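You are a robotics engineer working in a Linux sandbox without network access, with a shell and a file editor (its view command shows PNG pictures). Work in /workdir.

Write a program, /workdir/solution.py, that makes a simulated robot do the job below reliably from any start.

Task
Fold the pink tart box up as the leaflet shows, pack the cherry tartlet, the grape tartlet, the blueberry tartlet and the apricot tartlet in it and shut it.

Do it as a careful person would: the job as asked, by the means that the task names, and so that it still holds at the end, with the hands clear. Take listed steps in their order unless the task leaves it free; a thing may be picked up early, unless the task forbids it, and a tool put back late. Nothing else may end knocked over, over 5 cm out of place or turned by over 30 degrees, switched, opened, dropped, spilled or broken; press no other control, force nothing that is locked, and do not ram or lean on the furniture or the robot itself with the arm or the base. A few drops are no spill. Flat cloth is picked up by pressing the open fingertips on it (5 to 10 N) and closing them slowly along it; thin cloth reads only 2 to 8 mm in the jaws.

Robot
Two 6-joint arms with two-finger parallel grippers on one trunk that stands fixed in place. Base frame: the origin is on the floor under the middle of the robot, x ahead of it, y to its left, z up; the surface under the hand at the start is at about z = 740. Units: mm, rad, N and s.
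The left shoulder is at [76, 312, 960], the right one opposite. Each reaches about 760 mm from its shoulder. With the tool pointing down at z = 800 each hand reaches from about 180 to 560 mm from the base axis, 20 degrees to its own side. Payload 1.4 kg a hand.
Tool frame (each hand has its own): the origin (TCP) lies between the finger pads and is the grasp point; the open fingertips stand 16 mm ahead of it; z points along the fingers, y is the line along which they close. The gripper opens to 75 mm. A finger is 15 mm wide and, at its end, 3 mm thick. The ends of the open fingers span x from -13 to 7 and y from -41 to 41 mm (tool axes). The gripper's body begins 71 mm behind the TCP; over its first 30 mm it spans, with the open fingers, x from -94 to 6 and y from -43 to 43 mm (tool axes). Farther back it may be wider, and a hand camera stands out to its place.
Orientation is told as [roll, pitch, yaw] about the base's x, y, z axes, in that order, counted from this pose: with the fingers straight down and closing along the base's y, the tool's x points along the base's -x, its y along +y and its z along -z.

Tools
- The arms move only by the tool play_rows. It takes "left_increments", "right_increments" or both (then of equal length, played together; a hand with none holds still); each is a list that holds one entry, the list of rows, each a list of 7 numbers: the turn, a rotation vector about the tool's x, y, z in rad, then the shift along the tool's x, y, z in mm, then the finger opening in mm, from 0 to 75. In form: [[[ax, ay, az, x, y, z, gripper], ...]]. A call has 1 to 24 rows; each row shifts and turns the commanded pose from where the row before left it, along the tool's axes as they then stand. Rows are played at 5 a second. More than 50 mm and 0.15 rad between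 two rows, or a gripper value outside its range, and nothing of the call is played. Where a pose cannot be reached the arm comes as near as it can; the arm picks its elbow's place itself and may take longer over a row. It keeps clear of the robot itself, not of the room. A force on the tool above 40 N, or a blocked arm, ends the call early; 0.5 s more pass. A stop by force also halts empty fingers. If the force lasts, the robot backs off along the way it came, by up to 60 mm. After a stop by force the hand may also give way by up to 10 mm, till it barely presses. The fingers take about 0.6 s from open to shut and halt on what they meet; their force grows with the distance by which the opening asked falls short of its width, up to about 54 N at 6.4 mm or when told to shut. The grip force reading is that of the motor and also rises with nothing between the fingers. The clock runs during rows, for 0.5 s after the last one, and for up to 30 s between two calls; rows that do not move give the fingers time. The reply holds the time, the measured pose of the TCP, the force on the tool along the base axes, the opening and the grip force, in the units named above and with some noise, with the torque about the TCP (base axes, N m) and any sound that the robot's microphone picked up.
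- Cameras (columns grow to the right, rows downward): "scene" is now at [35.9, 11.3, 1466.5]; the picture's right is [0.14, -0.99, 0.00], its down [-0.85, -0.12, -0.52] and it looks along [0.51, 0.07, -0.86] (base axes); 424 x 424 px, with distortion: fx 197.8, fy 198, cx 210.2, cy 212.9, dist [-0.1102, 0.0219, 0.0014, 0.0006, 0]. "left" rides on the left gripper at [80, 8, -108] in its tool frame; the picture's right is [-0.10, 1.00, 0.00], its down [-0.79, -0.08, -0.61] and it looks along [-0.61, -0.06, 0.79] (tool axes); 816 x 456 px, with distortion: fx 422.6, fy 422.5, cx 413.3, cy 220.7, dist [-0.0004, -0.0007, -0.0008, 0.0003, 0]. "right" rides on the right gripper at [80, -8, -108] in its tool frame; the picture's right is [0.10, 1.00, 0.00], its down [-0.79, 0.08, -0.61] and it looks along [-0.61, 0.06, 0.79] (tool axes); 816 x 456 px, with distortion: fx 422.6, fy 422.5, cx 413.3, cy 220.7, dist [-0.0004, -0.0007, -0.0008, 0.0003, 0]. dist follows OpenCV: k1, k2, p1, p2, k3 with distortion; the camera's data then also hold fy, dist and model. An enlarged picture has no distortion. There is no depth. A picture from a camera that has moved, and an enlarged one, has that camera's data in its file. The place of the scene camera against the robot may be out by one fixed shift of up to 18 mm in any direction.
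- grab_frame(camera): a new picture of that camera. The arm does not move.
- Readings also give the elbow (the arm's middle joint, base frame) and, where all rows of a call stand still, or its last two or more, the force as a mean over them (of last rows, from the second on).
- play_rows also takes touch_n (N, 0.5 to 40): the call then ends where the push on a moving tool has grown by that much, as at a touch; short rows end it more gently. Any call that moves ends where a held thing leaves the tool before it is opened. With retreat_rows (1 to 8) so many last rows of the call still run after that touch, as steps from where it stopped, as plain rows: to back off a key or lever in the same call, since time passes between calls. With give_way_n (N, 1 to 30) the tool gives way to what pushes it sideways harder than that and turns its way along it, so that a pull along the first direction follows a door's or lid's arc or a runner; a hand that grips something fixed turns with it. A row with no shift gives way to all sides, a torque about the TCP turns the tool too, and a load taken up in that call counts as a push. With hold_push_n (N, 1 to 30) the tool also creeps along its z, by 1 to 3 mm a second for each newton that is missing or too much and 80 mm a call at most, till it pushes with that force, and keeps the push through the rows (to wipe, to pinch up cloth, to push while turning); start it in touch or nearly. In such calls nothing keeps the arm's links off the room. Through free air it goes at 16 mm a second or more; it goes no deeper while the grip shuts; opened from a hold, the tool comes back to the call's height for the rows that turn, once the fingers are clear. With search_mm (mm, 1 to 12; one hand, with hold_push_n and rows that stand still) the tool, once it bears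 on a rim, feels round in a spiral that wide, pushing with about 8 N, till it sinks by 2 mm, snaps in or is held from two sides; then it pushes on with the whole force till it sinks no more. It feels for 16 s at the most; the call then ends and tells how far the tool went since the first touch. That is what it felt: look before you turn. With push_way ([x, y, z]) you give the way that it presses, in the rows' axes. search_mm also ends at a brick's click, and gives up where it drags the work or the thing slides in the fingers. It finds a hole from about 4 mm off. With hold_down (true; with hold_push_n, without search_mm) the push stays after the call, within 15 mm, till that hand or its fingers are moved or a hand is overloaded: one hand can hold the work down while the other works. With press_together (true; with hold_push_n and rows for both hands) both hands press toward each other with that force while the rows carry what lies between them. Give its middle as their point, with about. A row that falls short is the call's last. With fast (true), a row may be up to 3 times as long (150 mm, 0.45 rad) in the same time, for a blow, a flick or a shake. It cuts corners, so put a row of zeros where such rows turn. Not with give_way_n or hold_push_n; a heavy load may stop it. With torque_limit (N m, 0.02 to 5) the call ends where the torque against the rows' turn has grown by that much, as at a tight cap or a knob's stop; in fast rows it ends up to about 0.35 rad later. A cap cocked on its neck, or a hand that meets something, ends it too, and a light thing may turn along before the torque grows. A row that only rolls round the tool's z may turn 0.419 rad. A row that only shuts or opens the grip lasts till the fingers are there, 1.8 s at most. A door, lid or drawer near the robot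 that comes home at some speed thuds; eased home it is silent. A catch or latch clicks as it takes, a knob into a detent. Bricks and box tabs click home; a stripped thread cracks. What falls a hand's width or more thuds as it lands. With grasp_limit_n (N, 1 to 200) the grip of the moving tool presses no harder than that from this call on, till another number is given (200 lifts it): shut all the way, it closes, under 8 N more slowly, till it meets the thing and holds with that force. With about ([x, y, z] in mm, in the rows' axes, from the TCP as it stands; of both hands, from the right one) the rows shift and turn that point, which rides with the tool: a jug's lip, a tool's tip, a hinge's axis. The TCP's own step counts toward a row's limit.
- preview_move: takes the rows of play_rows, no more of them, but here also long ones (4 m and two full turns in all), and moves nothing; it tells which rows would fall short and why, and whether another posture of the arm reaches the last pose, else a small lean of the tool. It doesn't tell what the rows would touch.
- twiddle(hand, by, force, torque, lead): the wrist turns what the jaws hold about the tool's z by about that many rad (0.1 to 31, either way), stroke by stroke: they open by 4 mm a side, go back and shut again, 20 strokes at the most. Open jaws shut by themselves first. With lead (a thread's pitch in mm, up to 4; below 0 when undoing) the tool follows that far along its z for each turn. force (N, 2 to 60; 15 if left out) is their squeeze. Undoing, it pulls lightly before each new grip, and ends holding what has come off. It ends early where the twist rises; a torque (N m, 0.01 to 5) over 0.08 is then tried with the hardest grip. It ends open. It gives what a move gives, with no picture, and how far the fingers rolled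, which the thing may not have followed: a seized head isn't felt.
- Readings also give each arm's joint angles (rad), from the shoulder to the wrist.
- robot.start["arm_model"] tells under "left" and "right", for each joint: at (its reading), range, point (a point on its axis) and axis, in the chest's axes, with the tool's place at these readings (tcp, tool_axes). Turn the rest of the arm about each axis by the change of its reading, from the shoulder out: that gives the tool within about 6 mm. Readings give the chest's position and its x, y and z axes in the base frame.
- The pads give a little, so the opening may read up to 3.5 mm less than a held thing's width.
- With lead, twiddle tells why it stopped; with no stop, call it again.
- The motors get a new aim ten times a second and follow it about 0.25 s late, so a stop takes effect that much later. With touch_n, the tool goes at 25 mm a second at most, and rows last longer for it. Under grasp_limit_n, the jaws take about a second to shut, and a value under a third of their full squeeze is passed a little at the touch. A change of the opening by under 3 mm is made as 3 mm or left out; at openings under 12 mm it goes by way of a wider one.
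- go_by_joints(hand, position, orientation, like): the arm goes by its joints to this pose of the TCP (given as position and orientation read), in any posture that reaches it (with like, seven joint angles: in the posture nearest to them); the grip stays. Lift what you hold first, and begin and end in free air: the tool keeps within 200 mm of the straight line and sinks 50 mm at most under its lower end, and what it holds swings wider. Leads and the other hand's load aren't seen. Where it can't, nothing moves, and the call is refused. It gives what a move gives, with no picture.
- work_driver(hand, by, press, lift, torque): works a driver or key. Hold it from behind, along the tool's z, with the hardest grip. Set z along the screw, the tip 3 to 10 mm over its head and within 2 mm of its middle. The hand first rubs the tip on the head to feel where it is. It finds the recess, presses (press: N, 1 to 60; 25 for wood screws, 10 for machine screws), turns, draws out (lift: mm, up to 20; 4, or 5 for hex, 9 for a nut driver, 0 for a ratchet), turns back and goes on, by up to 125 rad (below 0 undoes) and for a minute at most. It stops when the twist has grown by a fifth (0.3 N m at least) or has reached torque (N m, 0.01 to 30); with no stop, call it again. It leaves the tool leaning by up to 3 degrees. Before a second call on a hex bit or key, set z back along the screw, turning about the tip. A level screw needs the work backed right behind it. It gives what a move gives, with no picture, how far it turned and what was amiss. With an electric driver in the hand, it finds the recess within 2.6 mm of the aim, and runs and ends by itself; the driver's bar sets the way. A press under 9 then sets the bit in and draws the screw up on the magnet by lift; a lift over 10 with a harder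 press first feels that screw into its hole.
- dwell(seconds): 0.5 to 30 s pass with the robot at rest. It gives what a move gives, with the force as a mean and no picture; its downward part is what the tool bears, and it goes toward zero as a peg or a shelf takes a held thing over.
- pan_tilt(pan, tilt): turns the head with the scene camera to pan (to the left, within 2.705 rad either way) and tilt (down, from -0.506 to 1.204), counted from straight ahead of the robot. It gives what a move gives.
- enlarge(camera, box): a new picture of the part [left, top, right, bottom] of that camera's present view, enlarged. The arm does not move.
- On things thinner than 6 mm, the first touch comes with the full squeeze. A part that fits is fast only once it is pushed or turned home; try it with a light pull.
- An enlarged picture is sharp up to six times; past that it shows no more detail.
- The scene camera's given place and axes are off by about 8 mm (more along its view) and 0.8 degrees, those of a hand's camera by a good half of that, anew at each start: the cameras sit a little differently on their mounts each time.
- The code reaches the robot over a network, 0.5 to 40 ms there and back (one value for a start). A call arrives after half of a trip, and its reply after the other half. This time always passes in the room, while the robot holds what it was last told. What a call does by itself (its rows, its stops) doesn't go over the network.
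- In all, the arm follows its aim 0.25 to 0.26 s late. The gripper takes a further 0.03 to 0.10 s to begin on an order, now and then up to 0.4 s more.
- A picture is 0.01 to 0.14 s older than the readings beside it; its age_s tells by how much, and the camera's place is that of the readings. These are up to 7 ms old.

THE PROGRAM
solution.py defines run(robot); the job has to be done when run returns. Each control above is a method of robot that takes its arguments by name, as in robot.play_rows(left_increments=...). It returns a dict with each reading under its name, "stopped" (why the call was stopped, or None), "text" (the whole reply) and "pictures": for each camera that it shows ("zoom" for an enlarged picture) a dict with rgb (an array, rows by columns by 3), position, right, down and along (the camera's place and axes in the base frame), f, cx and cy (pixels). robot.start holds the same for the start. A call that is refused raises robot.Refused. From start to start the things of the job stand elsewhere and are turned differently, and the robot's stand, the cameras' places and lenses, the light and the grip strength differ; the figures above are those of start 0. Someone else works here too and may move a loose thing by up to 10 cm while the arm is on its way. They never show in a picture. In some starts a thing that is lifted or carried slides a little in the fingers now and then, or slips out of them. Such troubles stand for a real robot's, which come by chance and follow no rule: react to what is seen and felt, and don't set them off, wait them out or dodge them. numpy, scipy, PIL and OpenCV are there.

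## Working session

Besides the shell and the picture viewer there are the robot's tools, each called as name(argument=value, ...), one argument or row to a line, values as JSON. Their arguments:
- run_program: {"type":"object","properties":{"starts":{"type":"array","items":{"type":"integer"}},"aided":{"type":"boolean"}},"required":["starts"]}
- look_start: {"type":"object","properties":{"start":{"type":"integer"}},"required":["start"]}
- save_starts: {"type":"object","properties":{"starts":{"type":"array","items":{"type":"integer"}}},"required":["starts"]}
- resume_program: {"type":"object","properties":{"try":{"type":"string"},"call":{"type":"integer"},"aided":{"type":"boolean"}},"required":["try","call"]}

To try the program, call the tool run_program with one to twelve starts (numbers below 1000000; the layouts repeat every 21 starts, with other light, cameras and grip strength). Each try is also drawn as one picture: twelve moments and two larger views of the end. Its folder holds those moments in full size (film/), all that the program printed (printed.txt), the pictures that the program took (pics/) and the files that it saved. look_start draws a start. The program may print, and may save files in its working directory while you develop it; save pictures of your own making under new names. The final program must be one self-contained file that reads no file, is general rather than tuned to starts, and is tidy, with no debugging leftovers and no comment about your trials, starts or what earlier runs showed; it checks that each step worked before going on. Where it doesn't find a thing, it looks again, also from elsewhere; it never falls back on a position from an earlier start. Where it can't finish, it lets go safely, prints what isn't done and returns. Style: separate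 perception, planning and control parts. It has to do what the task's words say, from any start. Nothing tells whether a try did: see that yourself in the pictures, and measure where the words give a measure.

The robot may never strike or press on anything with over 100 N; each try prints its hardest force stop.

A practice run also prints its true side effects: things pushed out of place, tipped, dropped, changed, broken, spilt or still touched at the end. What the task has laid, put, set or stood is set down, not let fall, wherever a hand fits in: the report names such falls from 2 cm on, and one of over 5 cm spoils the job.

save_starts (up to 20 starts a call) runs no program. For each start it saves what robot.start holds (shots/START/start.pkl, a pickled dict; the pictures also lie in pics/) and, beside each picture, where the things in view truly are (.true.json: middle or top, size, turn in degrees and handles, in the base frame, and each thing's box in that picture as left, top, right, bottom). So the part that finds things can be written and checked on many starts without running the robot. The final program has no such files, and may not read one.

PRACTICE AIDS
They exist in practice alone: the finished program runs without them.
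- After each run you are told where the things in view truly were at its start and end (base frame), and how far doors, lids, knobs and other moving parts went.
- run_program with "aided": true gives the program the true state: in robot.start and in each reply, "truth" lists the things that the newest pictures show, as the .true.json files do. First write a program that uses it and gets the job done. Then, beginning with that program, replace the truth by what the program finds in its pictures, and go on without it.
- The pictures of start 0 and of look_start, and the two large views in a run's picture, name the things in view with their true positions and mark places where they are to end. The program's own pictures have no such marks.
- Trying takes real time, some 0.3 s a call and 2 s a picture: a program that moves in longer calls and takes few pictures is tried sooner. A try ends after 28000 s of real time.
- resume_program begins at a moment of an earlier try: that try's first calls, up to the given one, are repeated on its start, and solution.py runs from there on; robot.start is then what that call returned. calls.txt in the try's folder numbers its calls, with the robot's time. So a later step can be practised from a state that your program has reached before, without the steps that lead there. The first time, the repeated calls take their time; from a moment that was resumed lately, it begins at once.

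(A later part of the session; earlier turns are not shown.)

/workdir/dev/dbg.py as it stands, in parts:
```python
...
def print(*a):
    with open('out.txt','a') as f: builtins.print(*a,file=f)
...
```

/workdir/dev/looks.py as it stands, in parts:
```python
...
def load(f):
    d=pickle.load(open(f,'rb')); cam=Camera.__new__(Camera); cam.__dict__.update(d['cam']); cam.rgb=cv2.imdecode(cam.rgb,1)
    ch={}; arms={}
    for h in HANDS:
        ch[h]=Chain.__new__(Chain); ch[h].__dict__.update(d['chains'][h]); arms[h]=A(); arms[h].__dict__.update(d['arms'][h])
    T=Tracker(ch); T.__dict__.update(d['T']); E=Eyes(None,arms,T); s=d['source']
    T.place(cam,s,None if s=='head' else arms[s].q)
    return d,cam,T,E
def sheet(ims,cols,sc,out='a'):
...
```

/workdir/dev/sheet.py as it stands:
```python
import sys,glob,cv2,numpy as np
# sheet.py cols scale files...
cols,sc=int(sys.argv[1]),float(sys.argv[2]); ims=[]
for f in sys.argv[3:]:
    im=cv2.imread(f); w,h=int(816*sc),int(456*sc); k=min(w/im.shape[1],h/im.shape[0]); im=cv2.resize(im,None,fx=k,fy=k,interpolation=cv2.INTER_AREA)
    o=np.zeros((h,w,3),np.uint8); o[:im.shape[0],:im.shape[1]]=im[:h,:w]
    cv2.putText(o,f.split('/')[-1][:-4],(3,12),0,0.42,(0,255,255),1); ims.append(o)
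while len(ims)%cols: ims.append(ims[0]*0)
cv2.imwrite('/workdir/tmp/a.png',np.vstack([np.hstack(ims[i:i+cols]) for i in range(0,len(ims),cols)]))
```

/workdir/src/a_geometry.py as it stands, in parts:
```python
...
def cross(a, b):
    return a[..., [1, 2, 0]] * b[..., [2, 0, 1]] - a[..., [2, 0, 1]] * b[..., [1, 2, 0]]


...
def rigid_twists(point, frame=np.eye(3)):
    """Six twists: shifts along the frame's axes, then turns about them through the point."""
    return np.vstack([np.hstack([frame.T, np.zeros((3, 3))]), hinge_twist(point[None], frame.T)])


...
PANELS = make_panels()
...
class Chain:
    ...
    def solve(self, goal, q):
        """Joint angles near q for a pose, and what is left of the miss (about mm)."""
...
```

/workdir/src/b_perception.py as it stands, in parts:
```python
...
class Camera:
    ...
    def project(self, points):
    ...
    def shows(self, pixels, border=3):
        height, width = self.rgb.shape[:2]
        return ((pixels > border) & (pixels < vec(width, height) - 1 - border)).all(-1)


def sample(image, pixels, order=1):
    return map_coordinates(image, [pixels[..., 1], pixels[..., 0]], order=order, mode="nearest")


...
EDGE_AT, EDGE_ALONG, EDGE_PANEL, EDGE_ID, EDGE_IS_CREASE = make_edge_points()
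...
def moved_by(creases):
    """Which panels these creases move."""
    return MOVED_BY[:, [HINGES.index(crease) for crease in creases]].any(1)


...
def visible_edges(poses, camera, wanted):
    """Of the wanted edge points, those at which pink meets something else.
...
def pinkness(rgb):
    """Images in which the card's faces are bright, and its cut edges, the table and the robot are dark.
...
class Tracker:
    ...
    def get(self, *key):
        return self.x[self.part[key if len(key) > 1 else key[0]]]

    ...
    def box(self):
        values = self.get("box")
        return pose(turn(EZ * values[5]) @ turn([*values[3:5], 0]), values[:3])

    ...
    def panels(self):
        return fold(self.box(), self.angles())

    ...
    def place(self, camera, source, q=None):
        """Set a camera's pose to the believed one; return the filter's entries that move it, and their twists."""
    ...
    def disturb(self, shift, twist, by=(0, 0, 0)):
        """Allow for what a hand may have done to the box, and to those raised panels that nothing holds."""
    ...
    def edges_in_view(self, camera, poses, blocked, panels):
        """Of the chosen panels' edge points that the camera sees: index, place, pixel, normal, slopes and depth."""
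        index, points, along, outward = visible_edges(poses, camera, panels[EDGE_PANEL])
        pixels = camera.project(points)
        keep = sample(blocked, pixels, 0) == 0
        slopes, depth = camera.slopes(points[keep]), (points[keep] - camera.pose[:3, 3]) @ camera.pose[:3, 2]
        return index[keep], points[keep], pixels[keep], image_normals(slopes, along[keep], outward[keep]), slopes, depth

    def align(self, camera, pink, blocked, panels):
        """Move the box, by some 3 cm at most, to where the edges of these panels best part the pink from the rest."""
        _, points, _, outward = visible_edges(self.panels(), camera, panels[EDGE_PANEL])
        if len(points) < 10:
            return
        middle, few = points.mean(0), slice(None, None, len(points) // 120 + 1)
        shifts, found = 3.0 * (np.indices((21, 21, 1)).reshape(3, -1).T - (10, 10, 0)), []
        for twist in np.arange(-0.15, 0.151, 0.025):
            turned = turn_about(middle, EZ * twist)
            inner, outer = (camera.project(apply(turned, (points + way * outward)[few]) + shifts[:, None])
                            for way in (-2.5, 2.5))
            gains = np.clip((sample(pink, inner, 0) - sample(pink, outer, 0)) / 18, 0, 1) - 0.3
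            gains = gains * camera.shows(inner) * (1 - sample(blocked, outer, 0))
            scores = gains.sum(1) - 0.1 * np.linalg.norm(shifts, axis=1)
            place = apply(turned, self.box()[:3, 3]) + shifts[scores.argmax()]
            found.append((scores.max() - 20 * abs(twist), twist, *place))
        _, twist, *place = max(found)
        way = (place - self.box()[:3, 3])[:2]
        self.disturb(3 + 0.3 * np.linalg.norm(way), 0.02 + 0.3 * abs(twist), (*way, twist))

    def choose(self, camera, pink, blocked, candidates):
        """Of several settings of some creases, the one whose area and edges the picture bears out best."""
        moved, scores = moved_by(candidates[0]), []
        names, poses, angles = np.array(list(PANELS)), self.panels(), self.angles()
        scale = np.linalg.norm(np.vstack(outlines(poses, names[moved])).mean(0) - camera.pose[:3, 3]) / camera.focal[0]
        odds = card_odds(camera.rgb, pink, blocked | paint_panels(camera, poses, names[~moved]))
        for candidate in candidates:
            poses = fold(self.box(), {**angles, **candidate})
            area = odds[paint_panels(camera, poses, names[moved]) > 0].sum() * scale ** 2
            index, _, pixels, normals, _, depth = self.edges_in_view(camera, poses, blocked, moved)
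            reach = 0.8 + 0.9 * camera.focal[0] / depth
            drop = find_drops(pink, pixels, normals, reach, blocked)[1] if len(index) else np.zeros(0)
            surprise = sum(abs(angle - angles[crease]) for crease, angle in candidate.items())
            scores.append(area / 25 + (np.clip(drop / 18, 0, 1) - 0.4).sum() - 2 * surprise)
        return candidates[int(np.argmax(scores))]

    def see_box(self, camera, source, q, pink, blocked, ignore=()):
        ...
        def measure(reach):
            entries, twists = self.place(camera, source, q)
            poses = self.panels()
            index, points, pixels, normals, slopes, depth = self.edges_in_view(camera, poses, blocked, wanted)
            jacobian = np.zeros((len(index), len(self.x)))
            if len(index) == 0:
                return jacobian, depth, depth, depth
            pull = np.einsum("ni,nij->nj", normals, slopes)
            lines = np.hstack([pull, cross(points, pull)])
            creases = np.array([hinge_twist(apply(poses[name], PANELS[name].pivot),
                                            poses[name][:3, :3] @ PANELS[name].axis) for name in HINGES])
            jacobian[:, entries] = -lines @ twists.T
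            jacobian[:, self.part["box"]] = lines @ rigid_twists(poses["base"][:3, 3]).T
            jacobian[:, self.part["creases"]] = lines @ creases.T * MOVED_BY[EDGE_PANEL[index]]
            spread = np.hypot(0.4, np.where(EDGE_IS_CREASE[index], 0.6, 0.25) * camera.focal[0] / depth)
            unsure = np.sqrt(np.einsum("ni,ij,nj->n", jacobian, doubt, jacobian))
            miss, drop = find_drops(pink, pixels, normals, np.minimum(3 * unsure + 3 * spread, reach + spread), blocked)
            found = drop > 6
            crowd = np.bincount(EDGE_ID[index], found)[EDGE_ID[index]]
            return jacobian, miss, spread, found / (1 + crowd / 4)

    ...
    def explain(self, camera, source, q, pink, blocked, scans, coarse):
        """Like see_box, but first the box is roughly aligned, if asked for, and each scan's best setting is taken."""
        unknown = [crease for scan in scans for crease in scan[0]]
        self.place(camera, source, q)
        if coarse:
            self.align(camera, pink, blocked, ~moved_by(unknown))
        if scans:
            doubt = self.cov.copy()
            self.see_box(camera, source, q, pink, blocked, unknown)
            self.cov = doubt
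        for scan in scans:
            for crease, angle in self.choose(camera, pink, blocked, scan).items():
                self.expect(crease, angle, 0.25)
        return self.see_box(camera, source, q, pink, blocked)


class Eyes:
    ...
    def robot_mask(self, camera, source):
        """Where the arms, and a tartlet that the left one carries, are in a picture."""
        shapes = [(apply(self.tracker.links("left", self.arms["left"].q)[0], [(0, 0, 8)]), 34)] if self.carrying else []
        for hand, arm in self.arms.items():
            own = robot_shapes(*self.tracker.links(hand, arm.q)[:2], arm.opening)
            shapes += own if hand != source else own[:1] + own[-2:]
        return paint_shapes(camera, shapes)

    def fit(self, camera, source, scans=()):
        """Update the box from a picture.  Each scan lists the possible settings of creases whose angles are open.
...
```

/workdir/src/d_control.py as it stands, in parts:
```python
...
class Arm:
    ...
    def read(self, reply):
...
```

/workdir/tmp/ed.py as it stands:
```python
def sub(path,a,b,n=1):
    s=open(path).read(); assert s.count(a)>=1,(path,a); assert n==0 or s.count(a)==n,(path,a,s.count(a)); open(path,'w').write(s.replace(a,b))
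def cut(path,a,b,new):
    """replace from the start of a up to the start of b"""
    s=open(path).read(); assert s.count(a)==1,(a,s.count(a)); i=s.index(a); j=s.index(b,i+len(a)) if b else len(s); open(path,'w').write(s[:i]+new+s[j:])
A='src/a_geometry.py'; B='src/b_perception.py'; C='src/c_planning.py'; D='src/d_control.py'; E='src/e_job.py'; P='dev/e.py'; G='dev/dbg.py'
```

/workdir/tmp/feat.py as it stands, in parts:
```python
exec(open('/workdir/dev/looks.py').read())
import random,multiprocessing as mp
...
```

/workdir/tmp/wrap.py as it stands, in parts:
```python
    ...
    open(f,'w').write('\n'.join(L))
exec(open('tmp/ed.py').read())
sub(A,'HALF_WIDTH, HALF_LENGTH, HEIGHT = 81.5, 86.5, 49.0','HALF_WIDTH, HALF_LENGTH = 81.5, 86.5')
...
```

View /workdir/tmp/a.png

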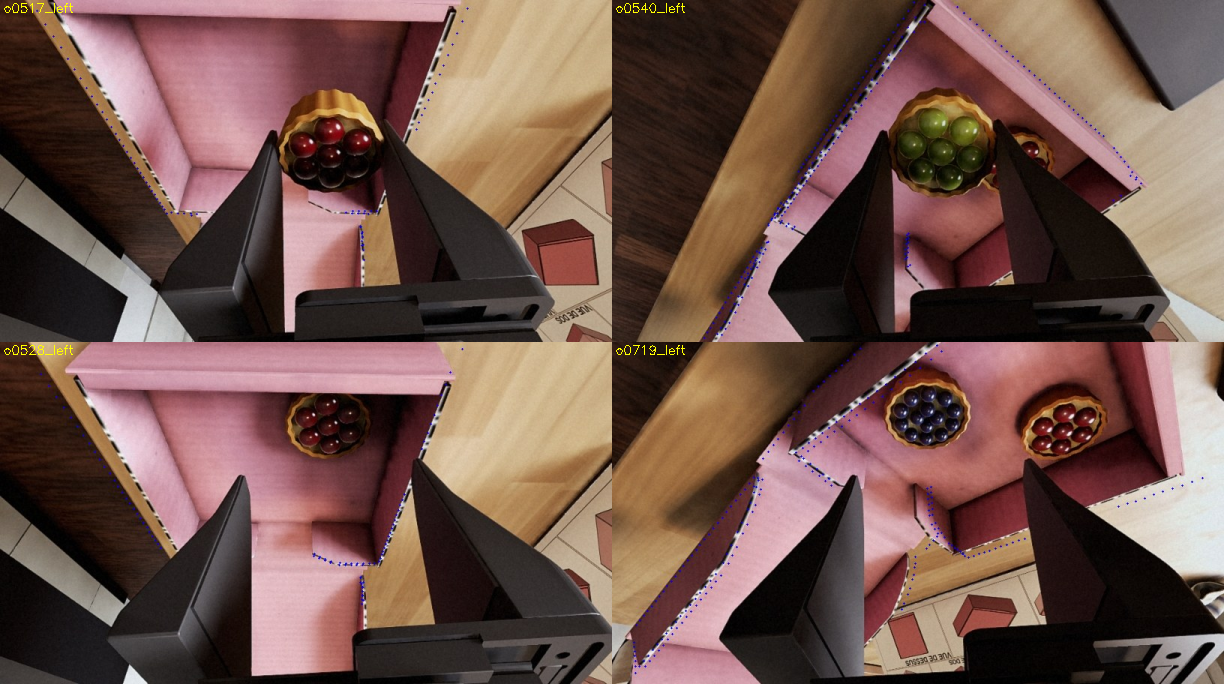

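```bash
cd /workdir; R=runs/090_start167; grep look $R/out.txt | head -14; S=runs/090_start20; grep look $S/out.txt | head -18; python3 dev/sheet.py 3 0.6 $(ls $R/o*_left.jpg | head -4) $(ls $S/o*_left.jpg | head -5)
```

```text
  look#5 h 0.98 306 err(2,-2,-0) 
  look#6 h 0.98 257 err(2,-3,-0) 
  look#8 r 1.00 165 err(3,-0,-0) 
  look#10 r 0.99 126 err(5,-2,-0) 
  look#12 r 1.00 83 err(4,-2,-0) 
  look#15 r 0.97 115 err(4,-1,-0) 
  look#22 h 0.99 341 err(5,-1,0) 
  look#23 h 0.97 267 err(5,-1,0) 
  look#30 h 0.99 342 err(6,-1,-0) 
  look#31 h 0.99 270 err(6,-1,-0) 
  look#38 h 1.00 343 err(6,-1,-0) 
  look#39 h 0.97 266 err(6,-1,-0) 
  look#41 l 0.53 121c err(4,1,-0) 
  look#43 l 0.62 110c err(3,3,-0) 
  look#5 h 0.97 307 err(9,1,1) 
  look#6 h 1.00 261 err(9,1,1) 
  look#8 r 0.87 141c err(7,3,1) 
  look#10 r 0.90 123 err(8,2,1) 
  look#12 r 0.99 80 err(7,2,1) 
  look#15 r 0.86 108c err(7,2,1) 
  look#22 h 1.00 343 err(7,2,1) 
  look#23 h 1.00 272 err(7,2,1) 
  look#30 h 1.00 344 err(8,1,1) 
  look#31 h 0.99 271 err(7,1,1) 
  look#33 l 0.36 79c err(7,1,1) 
  look#35 l 0.43 57c err(7,1,1) 
Trying to lay the blank ready: the box does not look as expected.
  look#39 h 0.99 271 err(7,1,1) 
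  look#44 h 1.00 343 err(8,2,1) 
  look#45 h 0.99 271 err(7,2,1) 
  look#47 r 0.86 143c err(7,1,1) 
  look#49 r 0.91 126 err(7,1,1) 
```

View /workdir/tmp/a.png

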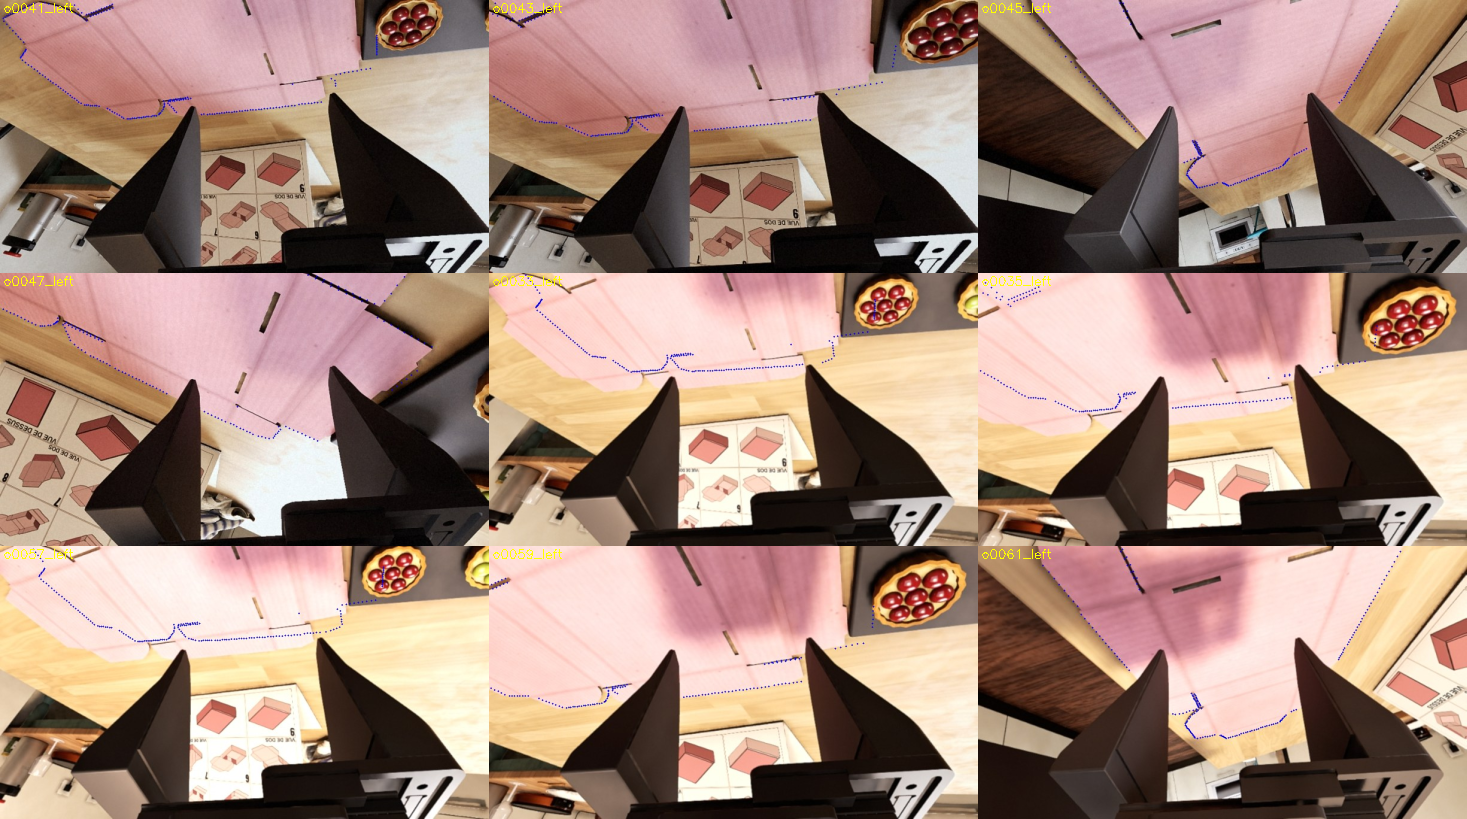

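```bash
cd /workdir; cat dev/looks.py; sed -n 56,72p src/b_perception.py; sed -n 174,232p src/b_perception.py; grep -n "WOBBLE" src/*.py | head -3; for d in runs/08[5-7]* runs/090*; do [ -f $d/out.txt ] && echo "${d#runs/} $(awk '/^== CP/{exit} /^  look#[0-9]+ [lr]/{printf "%s%s ",$2,$3}' $d/out.txt)"; done | awk '{bad=0; for(i=2;i<=NF;i++) if (substr($i,2)+0<0.85) bad=1; if(bad) print}'
```

```text
"""offline access to the saved looks"""
import sys,runpy,pickle,glob,time,numpy as np,cv2,re
src=''.join(open(f).read() for f in sorted(glob.glob('/workdir/src/[a-z]_*.py')))
exec(compile(src,'src','exec'))
np.set_printoptions(precision=2,suppress=True,linewidth=200)
class A: pass
def load(f):
    d=pickle.load(open(f,'rb')); cam=Camera.__new__(Camera); cam.__dict__.update(d['cam']); cam.rgb=cv2.imdecode(cam.rgb,1)
    ch={}; arms={}
    for h in HANDS:
        ch[h]=Chain.__new__(Chain); ch[h].__dict__.update(d['chains'][h]); arms[h]=A(); arms[h].__dict__.update(d['arms'][h])
    T=Tracker(ch); T.__dict__.update(d['T']); E=Eyes(None,arms,T); s=d['source']
    T.place(cam,s,None if s=='head' else arms[s].q)
    return d,cam,T,E
def sheet(ims,cols,sc,out='a'):
    o=[]
    for t,im in ims:
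        w,h=int(816*sc),int(456*sc); k=min(w/im.shape[1],h/im.shape[0]); im=cv2.resize(im,None,fx=k,fy=k,interpolation=cv2.INTER_AREA)
        p=np.zeros((h,w,3),np.uint8); p[:im.shape[0],:im.shape[1]]=(im if im.ndim==3 else im[...,None])[:h,:w]
        cv2.putText(p,t,(3,12),0,0.42,(255,255,0),1); o.append(p)
    while len(o)%cols: o.append(o[0]*0)
    cv2.imwrite(f'/workdir/tmp/{out}.png',np.vstack([np.hstack(o[i:i+cols]) for i in range(0,len(o),cols)])[...,::-1])


def find_drops(image, pixels, normals, reach, blocked=None):
    """Along each normal, within its reach: where the image falls most steeply, and by how much."""
    steps = np.arange(-np.ceil(reach.max()) - 1.5, np.ceil(reach.max()) + 1.6, 0.5)
    lines = pixels[:, None] + normals[:, None] * steps[:, None]
    beside = 1.5 * normals[:, None, ::-1] * [1, -1]
    profile = (sample(image, lines - beside) + sample(image, lines) + sample(image, lines + beside)) / 3
    drops, steps = profile[:, :-4] - profile[:, 4:], steps[2:-2]
    if blocked is not None:
        drops = drops * (1 - sample(blocked, lines[:, 2:-2], 0))
    before, peaks, after, steps = drops[:, :-2], drops[:, 1:-1], drops[:, 2:], steps[1:-1]
    peaks = peaks * (peaks >= np.maximum(before, after)) * (np.abs(steps) <= reach[:, None])
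    best = np.arange(len(peaks)), (peaks * (1 - 0.5 * (steps / (reach[:, None] + 0.5)) ** 2)).argmax(1)
    shift = 0.5 * (before[best] - after[best]) / np.minimum(before[best] - 2 * peaks[best] + after[best], -1e-6)
    return steps[best[1]] + 0.5 * np.clip(shift, -1, 1), peaks[best]



def glare(rgb):
    """Where the picture is overexposed, from 0 to 1."""
    return np.clip((rgb.min(2) - np.float32(243)) / 10, 0, 1)


def pinkness(rgb):
    """Images in which the card's faces are bright, and its cut edges, the table and the robot are dark.

    An overexposed picture gets a second one, in which a clipped red is taken for as bright as it would be on the card.
    """
    images = [UNCLIPPED[rgb] @ np.float32([1, -2, 1]) + 30 * glare(rgb)]
    red, green = np.float32(rgb[..., 0]), np.float32(rgb[..., 1])
    if (green > 235).mean() > 0.05:
        red = np.maximum(red, green * (1 + 0.3 * np.clip((red - 240) / 13, 0, 1)))
        images.append(red - 2 * green + UNCLIPPED[rgb[..., 2]])
    return [cv2.GaussianBlur(image, (0, 0), 0.8) for image in images]


def card_odds(rgb, pink, blocked):
    """From -1 where the colour speaks against card to 1 where it speaks for it; 0 where it cannot be told."""
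    lit = rgb[..., 0] > min(110, np.median(rgb[..., 0]) - 1)
    faintest = np.clip(np.percentile(pink[lit], 25) + 22, 20, 38)
    return np.clip((pink - faintest) / 12, -1, 1) * (1 - 0.97 * glare(rgb)) * (1 - blocked)


def robot_shapes(tool, joints, opening):
    """Convex pieces that enclose one arm, as (corners, padding)."""
    def block(xs, ys, zs):
        return apply(tool, [(x, y, z) for x in xs for y in ys for z in zs])

    shapes = [(block((-94, 6), (-48, 48), (-101, -60)), 3), (apply(tool, [(-44, 0, -95), (-44, 0, -175)]), 35),
              (apply(tool, [(-20, 0, -125), (80, 0, -120)]), 14), (apply(tool, [(80, 0, -110)]), 24),
              (joints[4:6], 50), (joints[3:5], 55), (joints[2:4], 50), (joints[1:3], 55)]
    for s in (1, -1):
        finger = [(7, 0, 15), (-8, 0, 15), (7, 3, 15), (-8, 3, 15),
                  (7, 0, -62), (7, 27, -62), (-70, 0, -62), (-70, 27, -62)]
        shapes.append((apply(tool, (finger + EY * opening / 2) * [1, s, 1]), 2))
    return shapes


BALL = np.vstack([np.eye(3), -np.eye(3), unit(np.indices((2, 2, 2)).reshape(3, -1).T - 0.5)])


def paint_shapes(camera, shapes):
    mask = np.zeros(camera.rgb.shape[:2], np.uint8)
    for corners, padding in shapes:
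        cloud = (corners[:, None] + padding * BALL).reshape(-1, 3) if padding else corners
        depth = (cloud - camera.pose[:3, 3]) @ camera.pose[:3, 2]
        if (depth > 15).sum() >= 3:
            pixels = np.clip(camera.project(cloud[depth > 15]), -8000, 8000).astype(np.int32)
            cv2.fillConvexPoly(mask, cv2.convexHull(pixels), 1)
    return mask


def paint_panels(camera, poses, names):
    return paint_shapes(camera, [(corners, 0) for corners in outlines(poses, names)])

src/b_perception.py:343:WOBBLE = vec(0.0015, 0.0015, 0.002, 0.003, 0.003, 0.003)
src/b_perception.py:344:WOBBLE_REACH = 0.8
src/b_perception.py:355:            spreads.update({(hand, "joints"): [0.03] * 6, (hand, "wobble"): WOBBLE,
086_start110 r0.89 r0.87 r1.00 r0.96 l0.91 l0.85 l0.86 l0.84 
086_start112 r0.68 r0.73 r0.73 r0.67 l0.96 l0.99 l1.00 l0.96 
087_start127 r0.84 r0.99 r0.94 r0.95 l1.00 l1.00 l1.00 l0.99 
087_start138 r0.79 r0.89 r0.87 r0.82 l1.00 l0.97 l1.00 l0.98 
090_start167 r1.00 r0.99 r1.00 r0.97 l0.53 l0.62 l0.58 l0.83 
090_start20 r0.87 r0.90 r0.99 r0.86 l0.36 l0.43 r0.86 r0.91 r1.00 r0.94 l0.51 l0.57 l0.99 l0.92 
```

```bash
cd /workdir; cat > tmp/l1.py <<'E'
exec(open('dev/looks.py').read())
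ims=[]
for f in ['runs/090_start167/look0041.pkl','runs/090_start167/look0045.pkl','runs/090_start20/look0033.pkl']:
    d,cam,T,E=load(f); q=E.arms['left'].q; bl=E.robot_mask(cam,'left'); before=T.x.copy(),T.cov.copy()
    print(f,'mount',T.get('left','mount'),'joints',T.get('left','joints'),'box',T.get('box'))
    def ov(im):
        im=np.ascontiguousarray(im.copy())
        for p in T.edges_in_view(cam,T.panels(),bl,np.ones(len(PANELS),bool))[2]: cv2.circle(im,tuple(np.round(p).astype(int)),2,(0,0,255),-1)
        return im
    ims.append(('prior',ov(cam.rgb)))
    P=pinkness(cam.rgb)
    for k,pink in enumerate(P):
      for coarse in (0,1):
        T.x,T.cov=before[0].copy(),before[1].copy()
        r=T.explain(cam,'left',q,pink,bl,(),coarse); print(k,coarse,r,T.get('left','joints')*1000,T.get('left','base'),T.get('box'))
        if k==len(P)-1: ims.append((f'{k}{coarse}{r}',ov(np.repeat(np.clip(pink*2.5+60,0,255).astype(np.uint8)[...,None],3,2))))
sheet(ims,3,0.6)
E
python3 tmp/l1.py
```

```text
runs/090_start167/look0041.pkl mount [-1.8  -8.74  1.92 -0.01 -0.    0.01] joints [0. 0. 0. 0. 0. 0.] box [ 401.82 -195.13  740.      0.     -0.     -0.06]
0 0 (np.int64(121), 227) [  0.47  31.99  10.17  19.71  28.64 -15.98] [ 5.48 -5.15  0.63  0.01  0.   -0.  ] [ 399.63 -192.6   740.     -0.     -0.     -0.05]
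0 1 (np.int64(39), 213) [ 0.56  8.08 -2.59  2.9  10.66  0.91] [ 1.77 -3.46  0.45  0.   -0.   -0.  ] [ 385.16 -187.72  740.      0.     -0.      0.06]
runs/090_start167/look0045.pkl mount [-1.83 -8.75  1.91 -0.01 -0.    0.01] joints [-0.01  0.01  0.03  0.03  0.02 -0.02] box [ 398.7  -190.71  740.      0.      0.     -0.05]
0 0 (np.int64(95), 172) [-12.75   8.39  31.12  33.02   7.93 -21.88] [  8.27 -11.03  -4.42   0.02  -0.02   0.  ] [ 398.56 -190.39  740.      0.      0.     -0.05]
0 1 (np.int64(101), 174) [ -4.45   2.59  27.74  33.43  17.31 -13.38] [ 9.08 -9.21 -4.06  0.02 -0.01 -0.  ] [ 398.06 -197.83  740.      0.      0.     -0.06]
runs/090_start20/look0033.pkl mount [-2.97 -2.9  -1.68 -0.    0.    0.  ] joints [0. 0. 0. 0. 0. 0.] box [ 402.41 -195.64  740.     -0.      0.     -0.04]
0 0 (np.int64(79), 218) [ 3.8  40.23  2.56  9.04 21.73 -5.36] [ 6.62 -9.58  0.03  0.01  0.   -0.  ] [ 399.4  -190.61  740.     -0.      0.     -0.03]
0 1 (np.int64(51), 212) [-4.41  9.96 -0.41 -1.71  1.8   0.95] [ 2.18 -1.79 -0.26  0.    0.    0.  ] [ 381.51 -190.98  740.     -0.      0.      0.07]
1 0 (np.int64(79), 217) [ 2.54 39.53  0.76 16.5  17.21 -5.03] [  8.11 -10.46   0.99   0.01   0.    -0.  ] [ 398.72 -190.05  740.     -0.      0.     -0.03]
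1 1 (np.int64(36), 212) [-3.    9.35 -0.72 -1.96  4.16  0.17] [ 1.9  -1.93 -0.25  0.    0.    0.  ] [ 381.93 -190.78  740.     -0.      0.      0.07]
```

View /workdir/tmp/a.png

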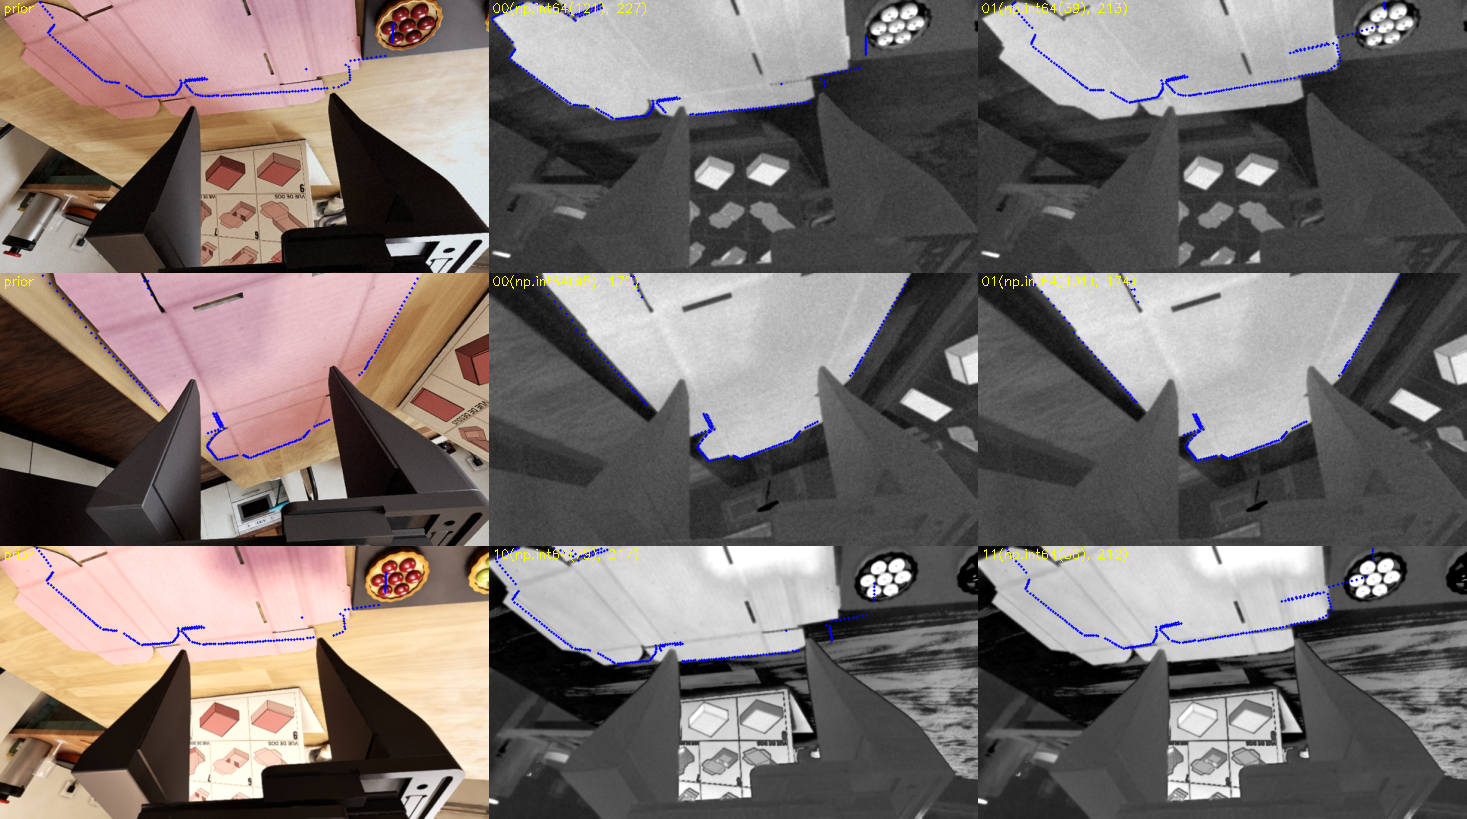

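```bash
cd /workdir; cp -r src bak/src_090; sed -n 15,50p src/b_perception.py; cat > tmp/e1.py <<'E'
exec(open('tmp/ed.py').read())
cut(B,'    def align(self','    def choose(self','''    def align(self, camera, source, q, pink, blocked, panels):
        """Try many likely errors of the camera's place and the box's.

        That one is taken with which the edges of these panels best part the pink from the rest.
        """
        entries, twists = self.place(camera, source, q)
        _, points, _, outward = visible_edges(self.panels(), camera, panels[EDGE_PANEL])
        if len(points) < 10:
            return
        points, outward = (values[::len(values) // 100 + 1] for values in (points, outward))
        moving, doubt, index = np.zeros((len(self.x), 6)), self.cov.copy(), self.part["box"][[0, 1, 5]]
        moving[entries], moving[self.part["box"]] = -twists, rigid_twists(self.box()[:3, 3])
        doubt[index, index] += np.square([12, 12, 0.06])
        root, best = np.linalg.cholesky(moving.T @ doubt @ moving), np.zeros((1, 6))
        for spread, beside in ((1.2, 7), (0.45, 4), (0.15, 2.5)):
            draws = best[np.arange(len(DRAWS)) % len(best)] + spread * DRAWS
            tried = (draws @ root.T)[:, None]
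            moved = points + tried[..., :3] + cross(tried[..., 3:], points)
            inner, outer = (camera.project(moved + way * outward) for way in (-beside, beside))
            gains = np.clip((sample(pink, inner, 0) - sample(pink, outer, 0)) / 18, 0, 1) - 0.3
            gains = gains * camera.shows(inner) * (1 - sample(blocked, outer, 0))
            best = draws[np.argsort(0.4 * np.square(draws).sum(1) - gains.sum(1))[:12]]
        step = doubt @ moving @ np.linalg.solve(root.T, best[0])
        self.x = self.x + step
        self.disturb(3 + 0.3 * np.linalg.norm(step[index[:2]]), 0.02 + 0.3 * abs(step[index[2]]))

''')
sub(B,'''        self.place(camera, source, q)
        if coarse:
            self.align(camera, pink, blocked, ~moved_by(unknown))
''','''        if coarse:
            self.align(camera, source, q, pink, blocked, ~moved_by(unknown))
''')
sub(B,'WOBBLE_REACH = 0.8\n','WOBBLE_REACH = 0.8\nDRAWS = np.random.default_rng(0).normal(size=(2400, 6))\n')
E
python3 tmp/e1.py; sed -i 's/^    def align(self, camera, source, q, pink, blocked, panels):/&/' src/b_perception.py; python3 tmp/l1.py; grep -n "def cross" -A6 src/a_geometry.py
```

```text
class Camera:
    """A picture with its lens.  The pose's axes are right, down and along."""

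    def __init__(self, picture):
        self.rgb = np.asarray(picture["rgb"])
        self.focal = vec(picture["f"], picture.get("fy") or picture["f"])
        self.centre = vec(picture["cx"], picture["cy"])
        dist = picture.get("dist")
        self.dist = np.zeros(5) if dist is None else vec(*dist)
        self.given = pose(axes(picture["along"], picture["right"]), picture["position"])
        self.pose = self.given

    def project(self, points):
        local = (points - self.pose[:3, 3]) @ self.pose[:3, :3]
        depth = np.maximum(local[..., 2], 1.0)
        x, y = local[..., 0] / depth, local[..., 1] / depth
        k1, k2, p1, p2, k3 = self.dist
        r2 = np.minimum(x * x + y * y, 4.0)
        gain = 1 + r2 * (k1 + r2 * (k2 + r2 * k3))
        bent = np.stack([x * gain + 2 * p1 * x * y + p2 * (r2 + 2 * x * x),
                         y * gain + p1 * (r2 + 2 * y * y) + 2 * p2 * x * y], -1)
        return bent * self.focal + self.centre

    def slopes(self, points):
        """Pixels per mm of each point's motion along x, y and z."""
        at = self.project(points)
        return np.stack([self.project(points + 0.1 * axis) - at for axis in np.eye(3)], -1) / 0.1

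    def shows(self, pixels, border=3):
        height, width = self.rgb.shape[:2]
        return ((pixels > border) & (pixels < vec(width, height) - 1 - border)).all(-1)


def sample(image, pixels, order=1):
    return map_coordinates(image, [pixels[..., 1], pixels[..., 0]], order=order, mode="nearest")

runs/090_start167/look0041.pkl mount [-1.8  -8.74  1.92 -0.01 -0.    0.01] joints [0. 0. 0. 0. 0. 0.] box [ 401.82 -195.13  740.      0.     -0.     -0.06]
0 0 (np.int64(121), 227) [  0.47  31.99  10.17  19.71  28.64 -15.98] [ 5.48 -5.15  0.63  0.01  0.   -0.  ] [ 399.63 -192.6   740.     -0.     -0.     -0.05]
0 1 (np.int64(234), 236) [-15.24  15.89  15.01  63.01  12.27  -7.38] [ 6.93 -2.56  4.99  0.    0.    0.  ] [ 395.29 -193.83  740.     -0.     -0.     -0.04]
runs/090_start167/look0045.pkl mount [-1.83 -8.75  1.91 -0.01 -0.    0.01] joints [-0.01  0.01  0.03  0.03  0.02 -0.02] box [ 398.7  -190.71  740.      0.      0.     -0.05]
0 0 (np.int64(95), 172) [-12.75   8.39  31.12  33.02   7.93 -21.88] [  8.27 -11.03  -4.42   0.02  -0.02   0.  ] [ 398.56 -190.39  740.      0.      0.     -0.05]
0 1 (np.int64(95), 172) [-12.6   10.95  28.12  34.31  14.47 -21.91] [  7.54 -11.25  -4.45   0.01  -0.02   0.  ] [ 399.25 -189.42  740.      0.      0.     -0.05]
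runs/090_start20/look0033.pkl mount [-2.97 -2.9  -1.68 -0.    0.    0.  ] joints [0. 0. 0. 0. 0. 0.] box [ 402.41 -195.64  740.     -0.      0.     -0.04]
0 0 (np.int64(79), 218) [ 3.8  40.23  2.56  9.04 21.73 -5.36] [ 6.62 -9.58  0.03  0.01  0.   -0.  ] [ 399.4  -190.61  740.     -0.      0.     -0.03]
0 1 (np.int64(219), 223) [-18.84  16.06  14.69  62.18  11.64  -4.29] [ 6.97 -2.9   4.91  0.    0.    0.  ] [ 396.66 -197.26  740.     -0.     -0.     -0.03]
1 0 (np.int64(79), 217) [ 2.54 39.53  0.76 16.5  17.21 -5.03] [  8.11 -10.46   0.99   0.01   0.    -0.  ] [ 398.72 -190.05  740.     -0.      0.     -0.03]
1 1 (np.int64(220), 222) [-19.79  14.68  18.13  60.61  11.64  -1.58] [ 5.34 -1.49  4.49  0.    0.    0.  ] [ 394.68 -194.75  740.     -0.     -0.     -0.02]
42:def cross(a, b):
43-    return a[..., [1, 2, 0]] * b[..., [2, 0, 1]] - a[..., [2, 0, 1]] * b[..., [1, 2, 0]]
44-
45-
46-def turn(v):
47-    """Rotation matrix of a rotation vector."""
48-    return cv2.Rodrigues(np.asarray(v, float))[0]
```

View /workdir/tmp/a.png

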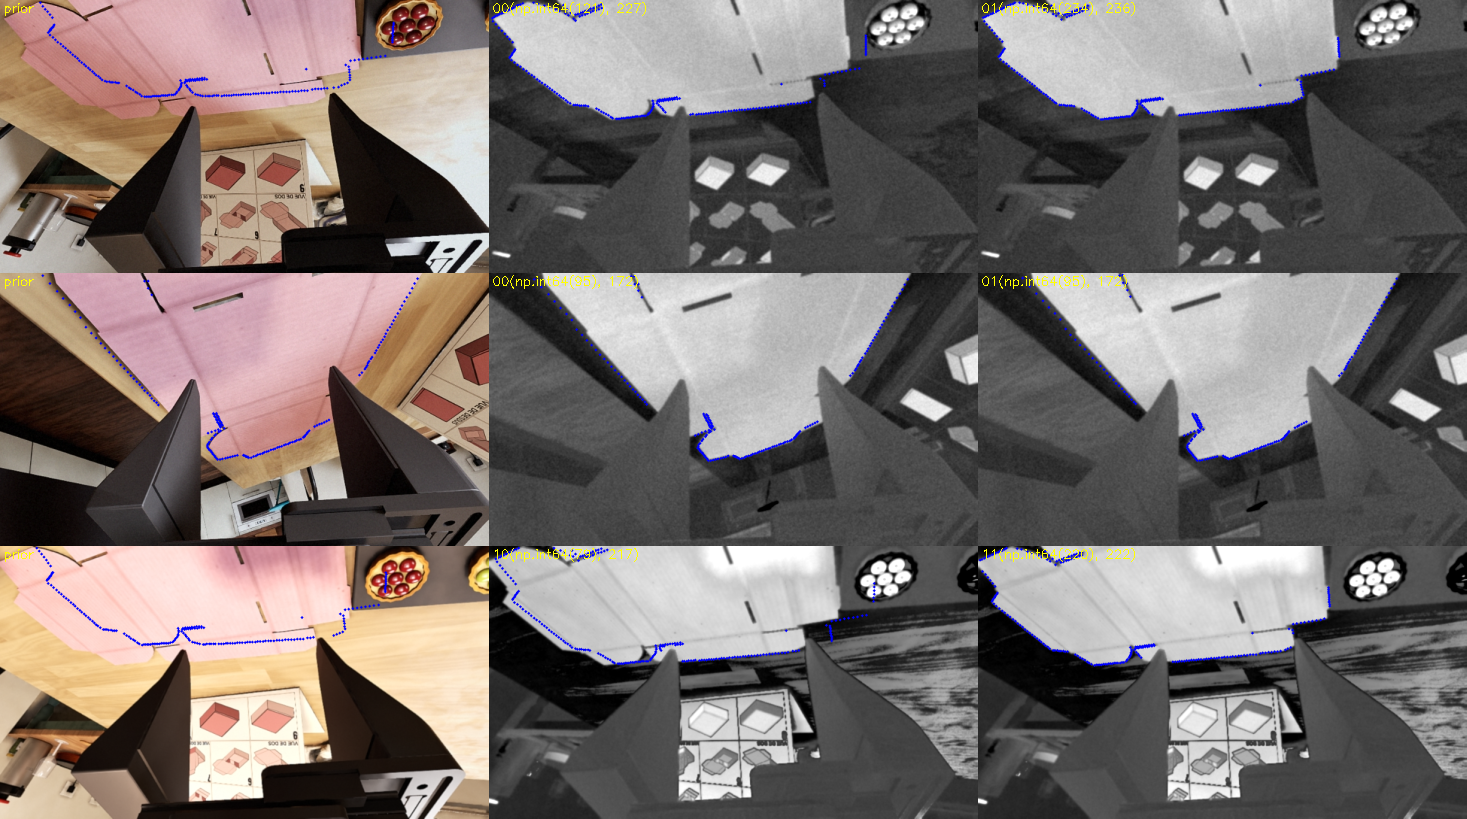

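```bash
cd /workdir; cat > dev/cmp.py <<'E'
"""old against new fit on the saved looks that went coarse: cmp.py OLDDIR part parts"""
import sys,glob,re,pickle,time,numpy as np
def mod(d):
    g={}; exec(open('/workdir/dev/looks.py').read().replace('/workdir/src/',d+'/'),g); return g
O,N=mod(sys.argv[1]),mod('/workdir/src'); part,parts=int(sys.argv[2]),int(sys.argv[3]); fs=[]
for r in sorted(glob.glob('runs/08[67]*')+glob.glob('runs/09*')):
    try: t=open(r+'/out.txt').read()
    except OSError: continue
    fs+=[f'{r}/look{int(n):04d}.pkl' for n,s in re.findall(r'look#(\d+) \w ([\d.]+) \d+c',t)]
for f in fs[part::parts]:
    o=[]
    for g in (O,N):
        d,cam,T,E=g['load'](f); E.carrying=False; t=time.time()
        sh=E.fit(cam,d['source'],d['scans']); b=T.get('box'); tb=d['box']
        rel=np.linalg.inv(T.box())@cam.pose; rel=g['apply'](rel,(0,0,130 if d['source']!='head' else 850))
        o.append((sh,rel,np.array([b[0]-tb['centre'][0],b[1]-tb['centre'][1],np.degrees(b[5])-(tb['yaw']%360-180)]) if tb else np.zeros(3),time.time()-t,T.get('creases').copy()))
    print(f,d['source'],f'{o[0][0]:.2f} {o[1][0]:.2f} {np.linalg.norm(o[0][1]-o[1][1]):.1f} {np.degrees(np.abs(o[0][4]-o[1][4]).max()):.0f} {o[0][3]:.1f} {o[1][3]:.1f}',o[0][2].round(),o[1][2].round(),flush=True)
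E
export OMP_NUM_THREADS=1 OPENBLAS_NUM_THREADS=1; timeout 560 python3 dev/cmp.py bak/src_090 0 2 > tmp/c0.txt 2>&1 & timeout 560 python3 dev/cmp.py bak/src_090 1 2 > tmp/c1.txt 2>&1; wait; cat tmp/c[01].txt | wc -l; cat tmp/c[01].txt | awk '{a+=$3;b+=$4;c+=$7;d+=$8;n++} END{print a/n,b/n,c/n,d/n}'; cat tmp/c[01].txt | sort | awk '$5>3 || $6>8 || ($3-$4)^2>0.006' | sed 's/runs\///; s/.pkl//' | head -70
```

```text
280
0.792964 0.807857 0.933214 0.975
086_start109/look0639 left 0.72 0.77 4.2 2 0.2 0.2 [8. 0. 1.] [12. -2.  1.]
086_start110/look0726 left 0.82 0.68 1.8 7 0.5 0.4 [ 8. -8.  1.] [ 6. -6. -0.]
086_start116/look0748 left 0.49 0.73 0.9 2 1.1 1.1 [-1. -3.  0.] [-1. -2. -0.]
087_start112/look0519 left 0.56 0.76 5.1 0 0.3 0.3 [-1. 15.  0.] [-0.  9.  0.]
087_start112/look0590 left 0.79 0.79 3.9 1 0.6 1.3 [ 5. -2. -1.] [ 8. -5. -2.]
087_start127/look0584 left 0.39 0.64 16.0 3 0.2 0.5 [ 2. -0. -1.] [-7. 12. -0.]
087_start138/look0074 right 0.85 0.97 3.4 7 1.1 1.2 [4. 8. 1.] [4. 7. 1.]
087_start138/look0081 right 0.84 0.98 2.6 10 1.1 1.2 [4. 7. 1.] [5. 6. 1.]
087_start138/look0095 right 0.73 0.84 2.3 10 1.1 1.2 [4. 8. 1.] [4. 7. 0.]
087_start141/look0623 left 0.73 0.80 3.1 2 0.4 0.2 [ 8. -2. -0.] [10. -5. -0.]
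087_start144/look0522 left 0.73 0.87 1.8 1 0.3 0.3 [2. 0. 0.] [ 1.  2. -0.]
090_start158/look0382 right 0.78 0.95 0.5 1 0.4 0.5 [-7. -7.  1.] [-6. -7.  1.]
090_start158/look0686 left 0.73 0.81 2.6 0 0.3 0.3 [-3. -5. -0.] [-5. -5. -2.]
090_start161/look0635 left 0.71 0.49 12.7 3 0.3 0.4 [-1. -4. -1.] [-1.  8. -1.]
090_start167/look0041 left 0.53 0.99 18.9 0 0.3 0.4 [ 4.  1. -0.] [-1.  0.  1.]
090_start167/look0043 left 0.62 0.69 11.4 0 0.3 0.3 [ 3.  3. -0.] [-1. -9.  0.]
090_start167/look0517 left 0.40 0.48 0.0 0 0.2 0.3 [ 5.  3. -1.] [ 5.  3. -1.]
090_start167/look0528 left 0.64 0.45 4.6 1 0.2 0.3 [-1.  3.  1.] [ 3.  2. -0.]
090_start167/look0564 left 0.75 0.87 0.6 1 0.4 0.4 [ 10. -27.   0.] [  8. -26.   0.]
090_start167/look0682 left 0.58 0.80 5.3 1 0.4 0.4 [ 11. -29.   1.] [ 10. -23.   1.]
090_start167/look0764 left 0.61 0.63 3.8 3 0.3 0.3 [ 4. -7. -1.] [ 6. -8. -1.]
090_start20/look0033 left 0.36 0.99 25.9 0 0.6 0.6 [7. 1. 1.] [-0.  2.  2.]
090_start20/look0035 left 0.43 0.93 27.5 0 0.6 0.6 [7. 1. 1.] [-3.  4.  2.]
090_start20/look0057 left 0.51 1.00 24.9 0 0.6 0.7 [7. 2. 1.] [-2.  2.  2.]
090_start20/look0059 left 0.57 0.89 20.4 0 0.6 0.6 [4. 4. 1.] [0. 1. 1.]
090_start20/look0738 left 0.50 0.39 0.0 0 0.5 0.5 [-20. -76.   3.] [-20. -76.   3.]
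090_start20/look0745 left 0.39 0.52 0.0 0 0.5 0.6 [-20. -76.   3.] [-20. -76.   3.]
090_start20/look0756 left 0.56 0.48 0.0 0 0.5 0.6 [-20. -76.   3.] [-20. -76.   3.]
090_start20/look0770 left 0.65 0.62 12.1 2 2.6 2.6 [ -2. -21.  -0.] [-4. -9.  0.]
090_start20/look0849 head 0.64 0.77 31.3 41 4.5 4.9 [  1. -23.   1.] [-2.  8.  1.]
```

```bash
cd /workdir; grep -h -B2 -A1 "look#635" runs/090_start161/out.txt | cut -c1-120; grep -h -B2 -A1 "look#584" runs/087_start127/out.txt| cut -c1-120;  cat > tmp/l2.py <<'E'
import sys
exec(open('dev/looks.py').read())
ims=[]
for a in sys.argv[1:]:
    f,c=a.split(':'); f='runs/'+f+'.pkl'
    d,cam,T,E=load(f); E.carrying=c=='1'; s=d['source']; q=None if s=='head' else E.arms[s].q; bl=E.robot_mask(cam,s); before=T.x.copy(),T.cov.copy()
    def ov(im):
        im=np.ascontiguousarray(im.copy())
        for p in T.edges_in_view(cam,T.panels(),bl,np.ones(len(PANELS),bool))[2]: cv2.circle(im,tuple(np.round(p).astype(int)),2,(0,0,255),-1)
        return im
    ims.append((a,ov(cam.rgb))); pink=pinkness(cam.rgb)[-1]
    for coarse in (0,1):
        T.x,T.cov=before[0].copy(),before[1].copy()
        r=T.explain(cam,s,q,pink,bl,d['scans'],coarse); print(a,coarse,int(r[0]),r[1],T.get('box')[[0,1,5]]-before[0][T.part['box']][[0,1,5]])
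        ims.append((f'{coarse} {int(r[0])}/{r[1]}',ov(np.repeat(np.clip(pink*2.5+60,0,255).astype(np.uint8)[...,None],3,2))))
sheet(ims,3,0.55)
E
python3 tmp/l2.py 090_start161/look0635:1 087_start127/look0584:1 086_start110/look0726:0
```

```text
#633 follow_both l[29 80 57][-31 80 57] e[-1 1 1] F[-3 4 1] g60/0 r[1 1 94] e[1 -3 -1] F[5 1 -2] g0/42 | (380,-147,1)y1 
#634 follow_both l[-30 72 56][30 72 56] e[-0 -2 0] F[-3 6 2] g60/0 r[-1 5 95] e[-1 1 0] F[0 -1 -2] g0/42 | (381,-155,1)y
  look#635 l 0.71 58c err(-1,-4,-1) lid=68/81! flap=103/91! NBE=86/90
#636 guide_flap l[-31 78 48][29 78 48] e[-1 3 -8] F[-3 5 -1] g60/0 r[-1 6 85] e[-1 -1 -3] F[-0 -1 6] g0/42 | (380,-173,1
#582 carry_tartlet l[49 306 50][60 351 51] e[3 1 0] F[0 0 -3] g46/3 | 
#583 carry_tartlet l[19 -60 72][51 -26 71] e[-1 -6 -1] F[-3 5 0] g46/3 | 
  look#584 l 0.62 32c err(-10,16,0) 
#585 lower_to l[13 -55 24][45 -21 24] e[-7 -1 -8] F[3 -6 -1] g46/2 | 
090_start161/look0635:1 0 10 112 [0.89 0.45 0.  ]
090_start161/look0635:1 1 56 119 [  0.3  -12.52   0.01]
087_start127/look0584:1 0 16 76 [-0.98  0.81 -0.  ]
087_start127/look0584:1 1 55 94 [-7.82  8.73  0.04]
086_start110/look0726:0 0 43 81 [7.37 6.66 0.01]
086_start110/look0726:0 1 46 82 [7.   7.78 0.01]
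```

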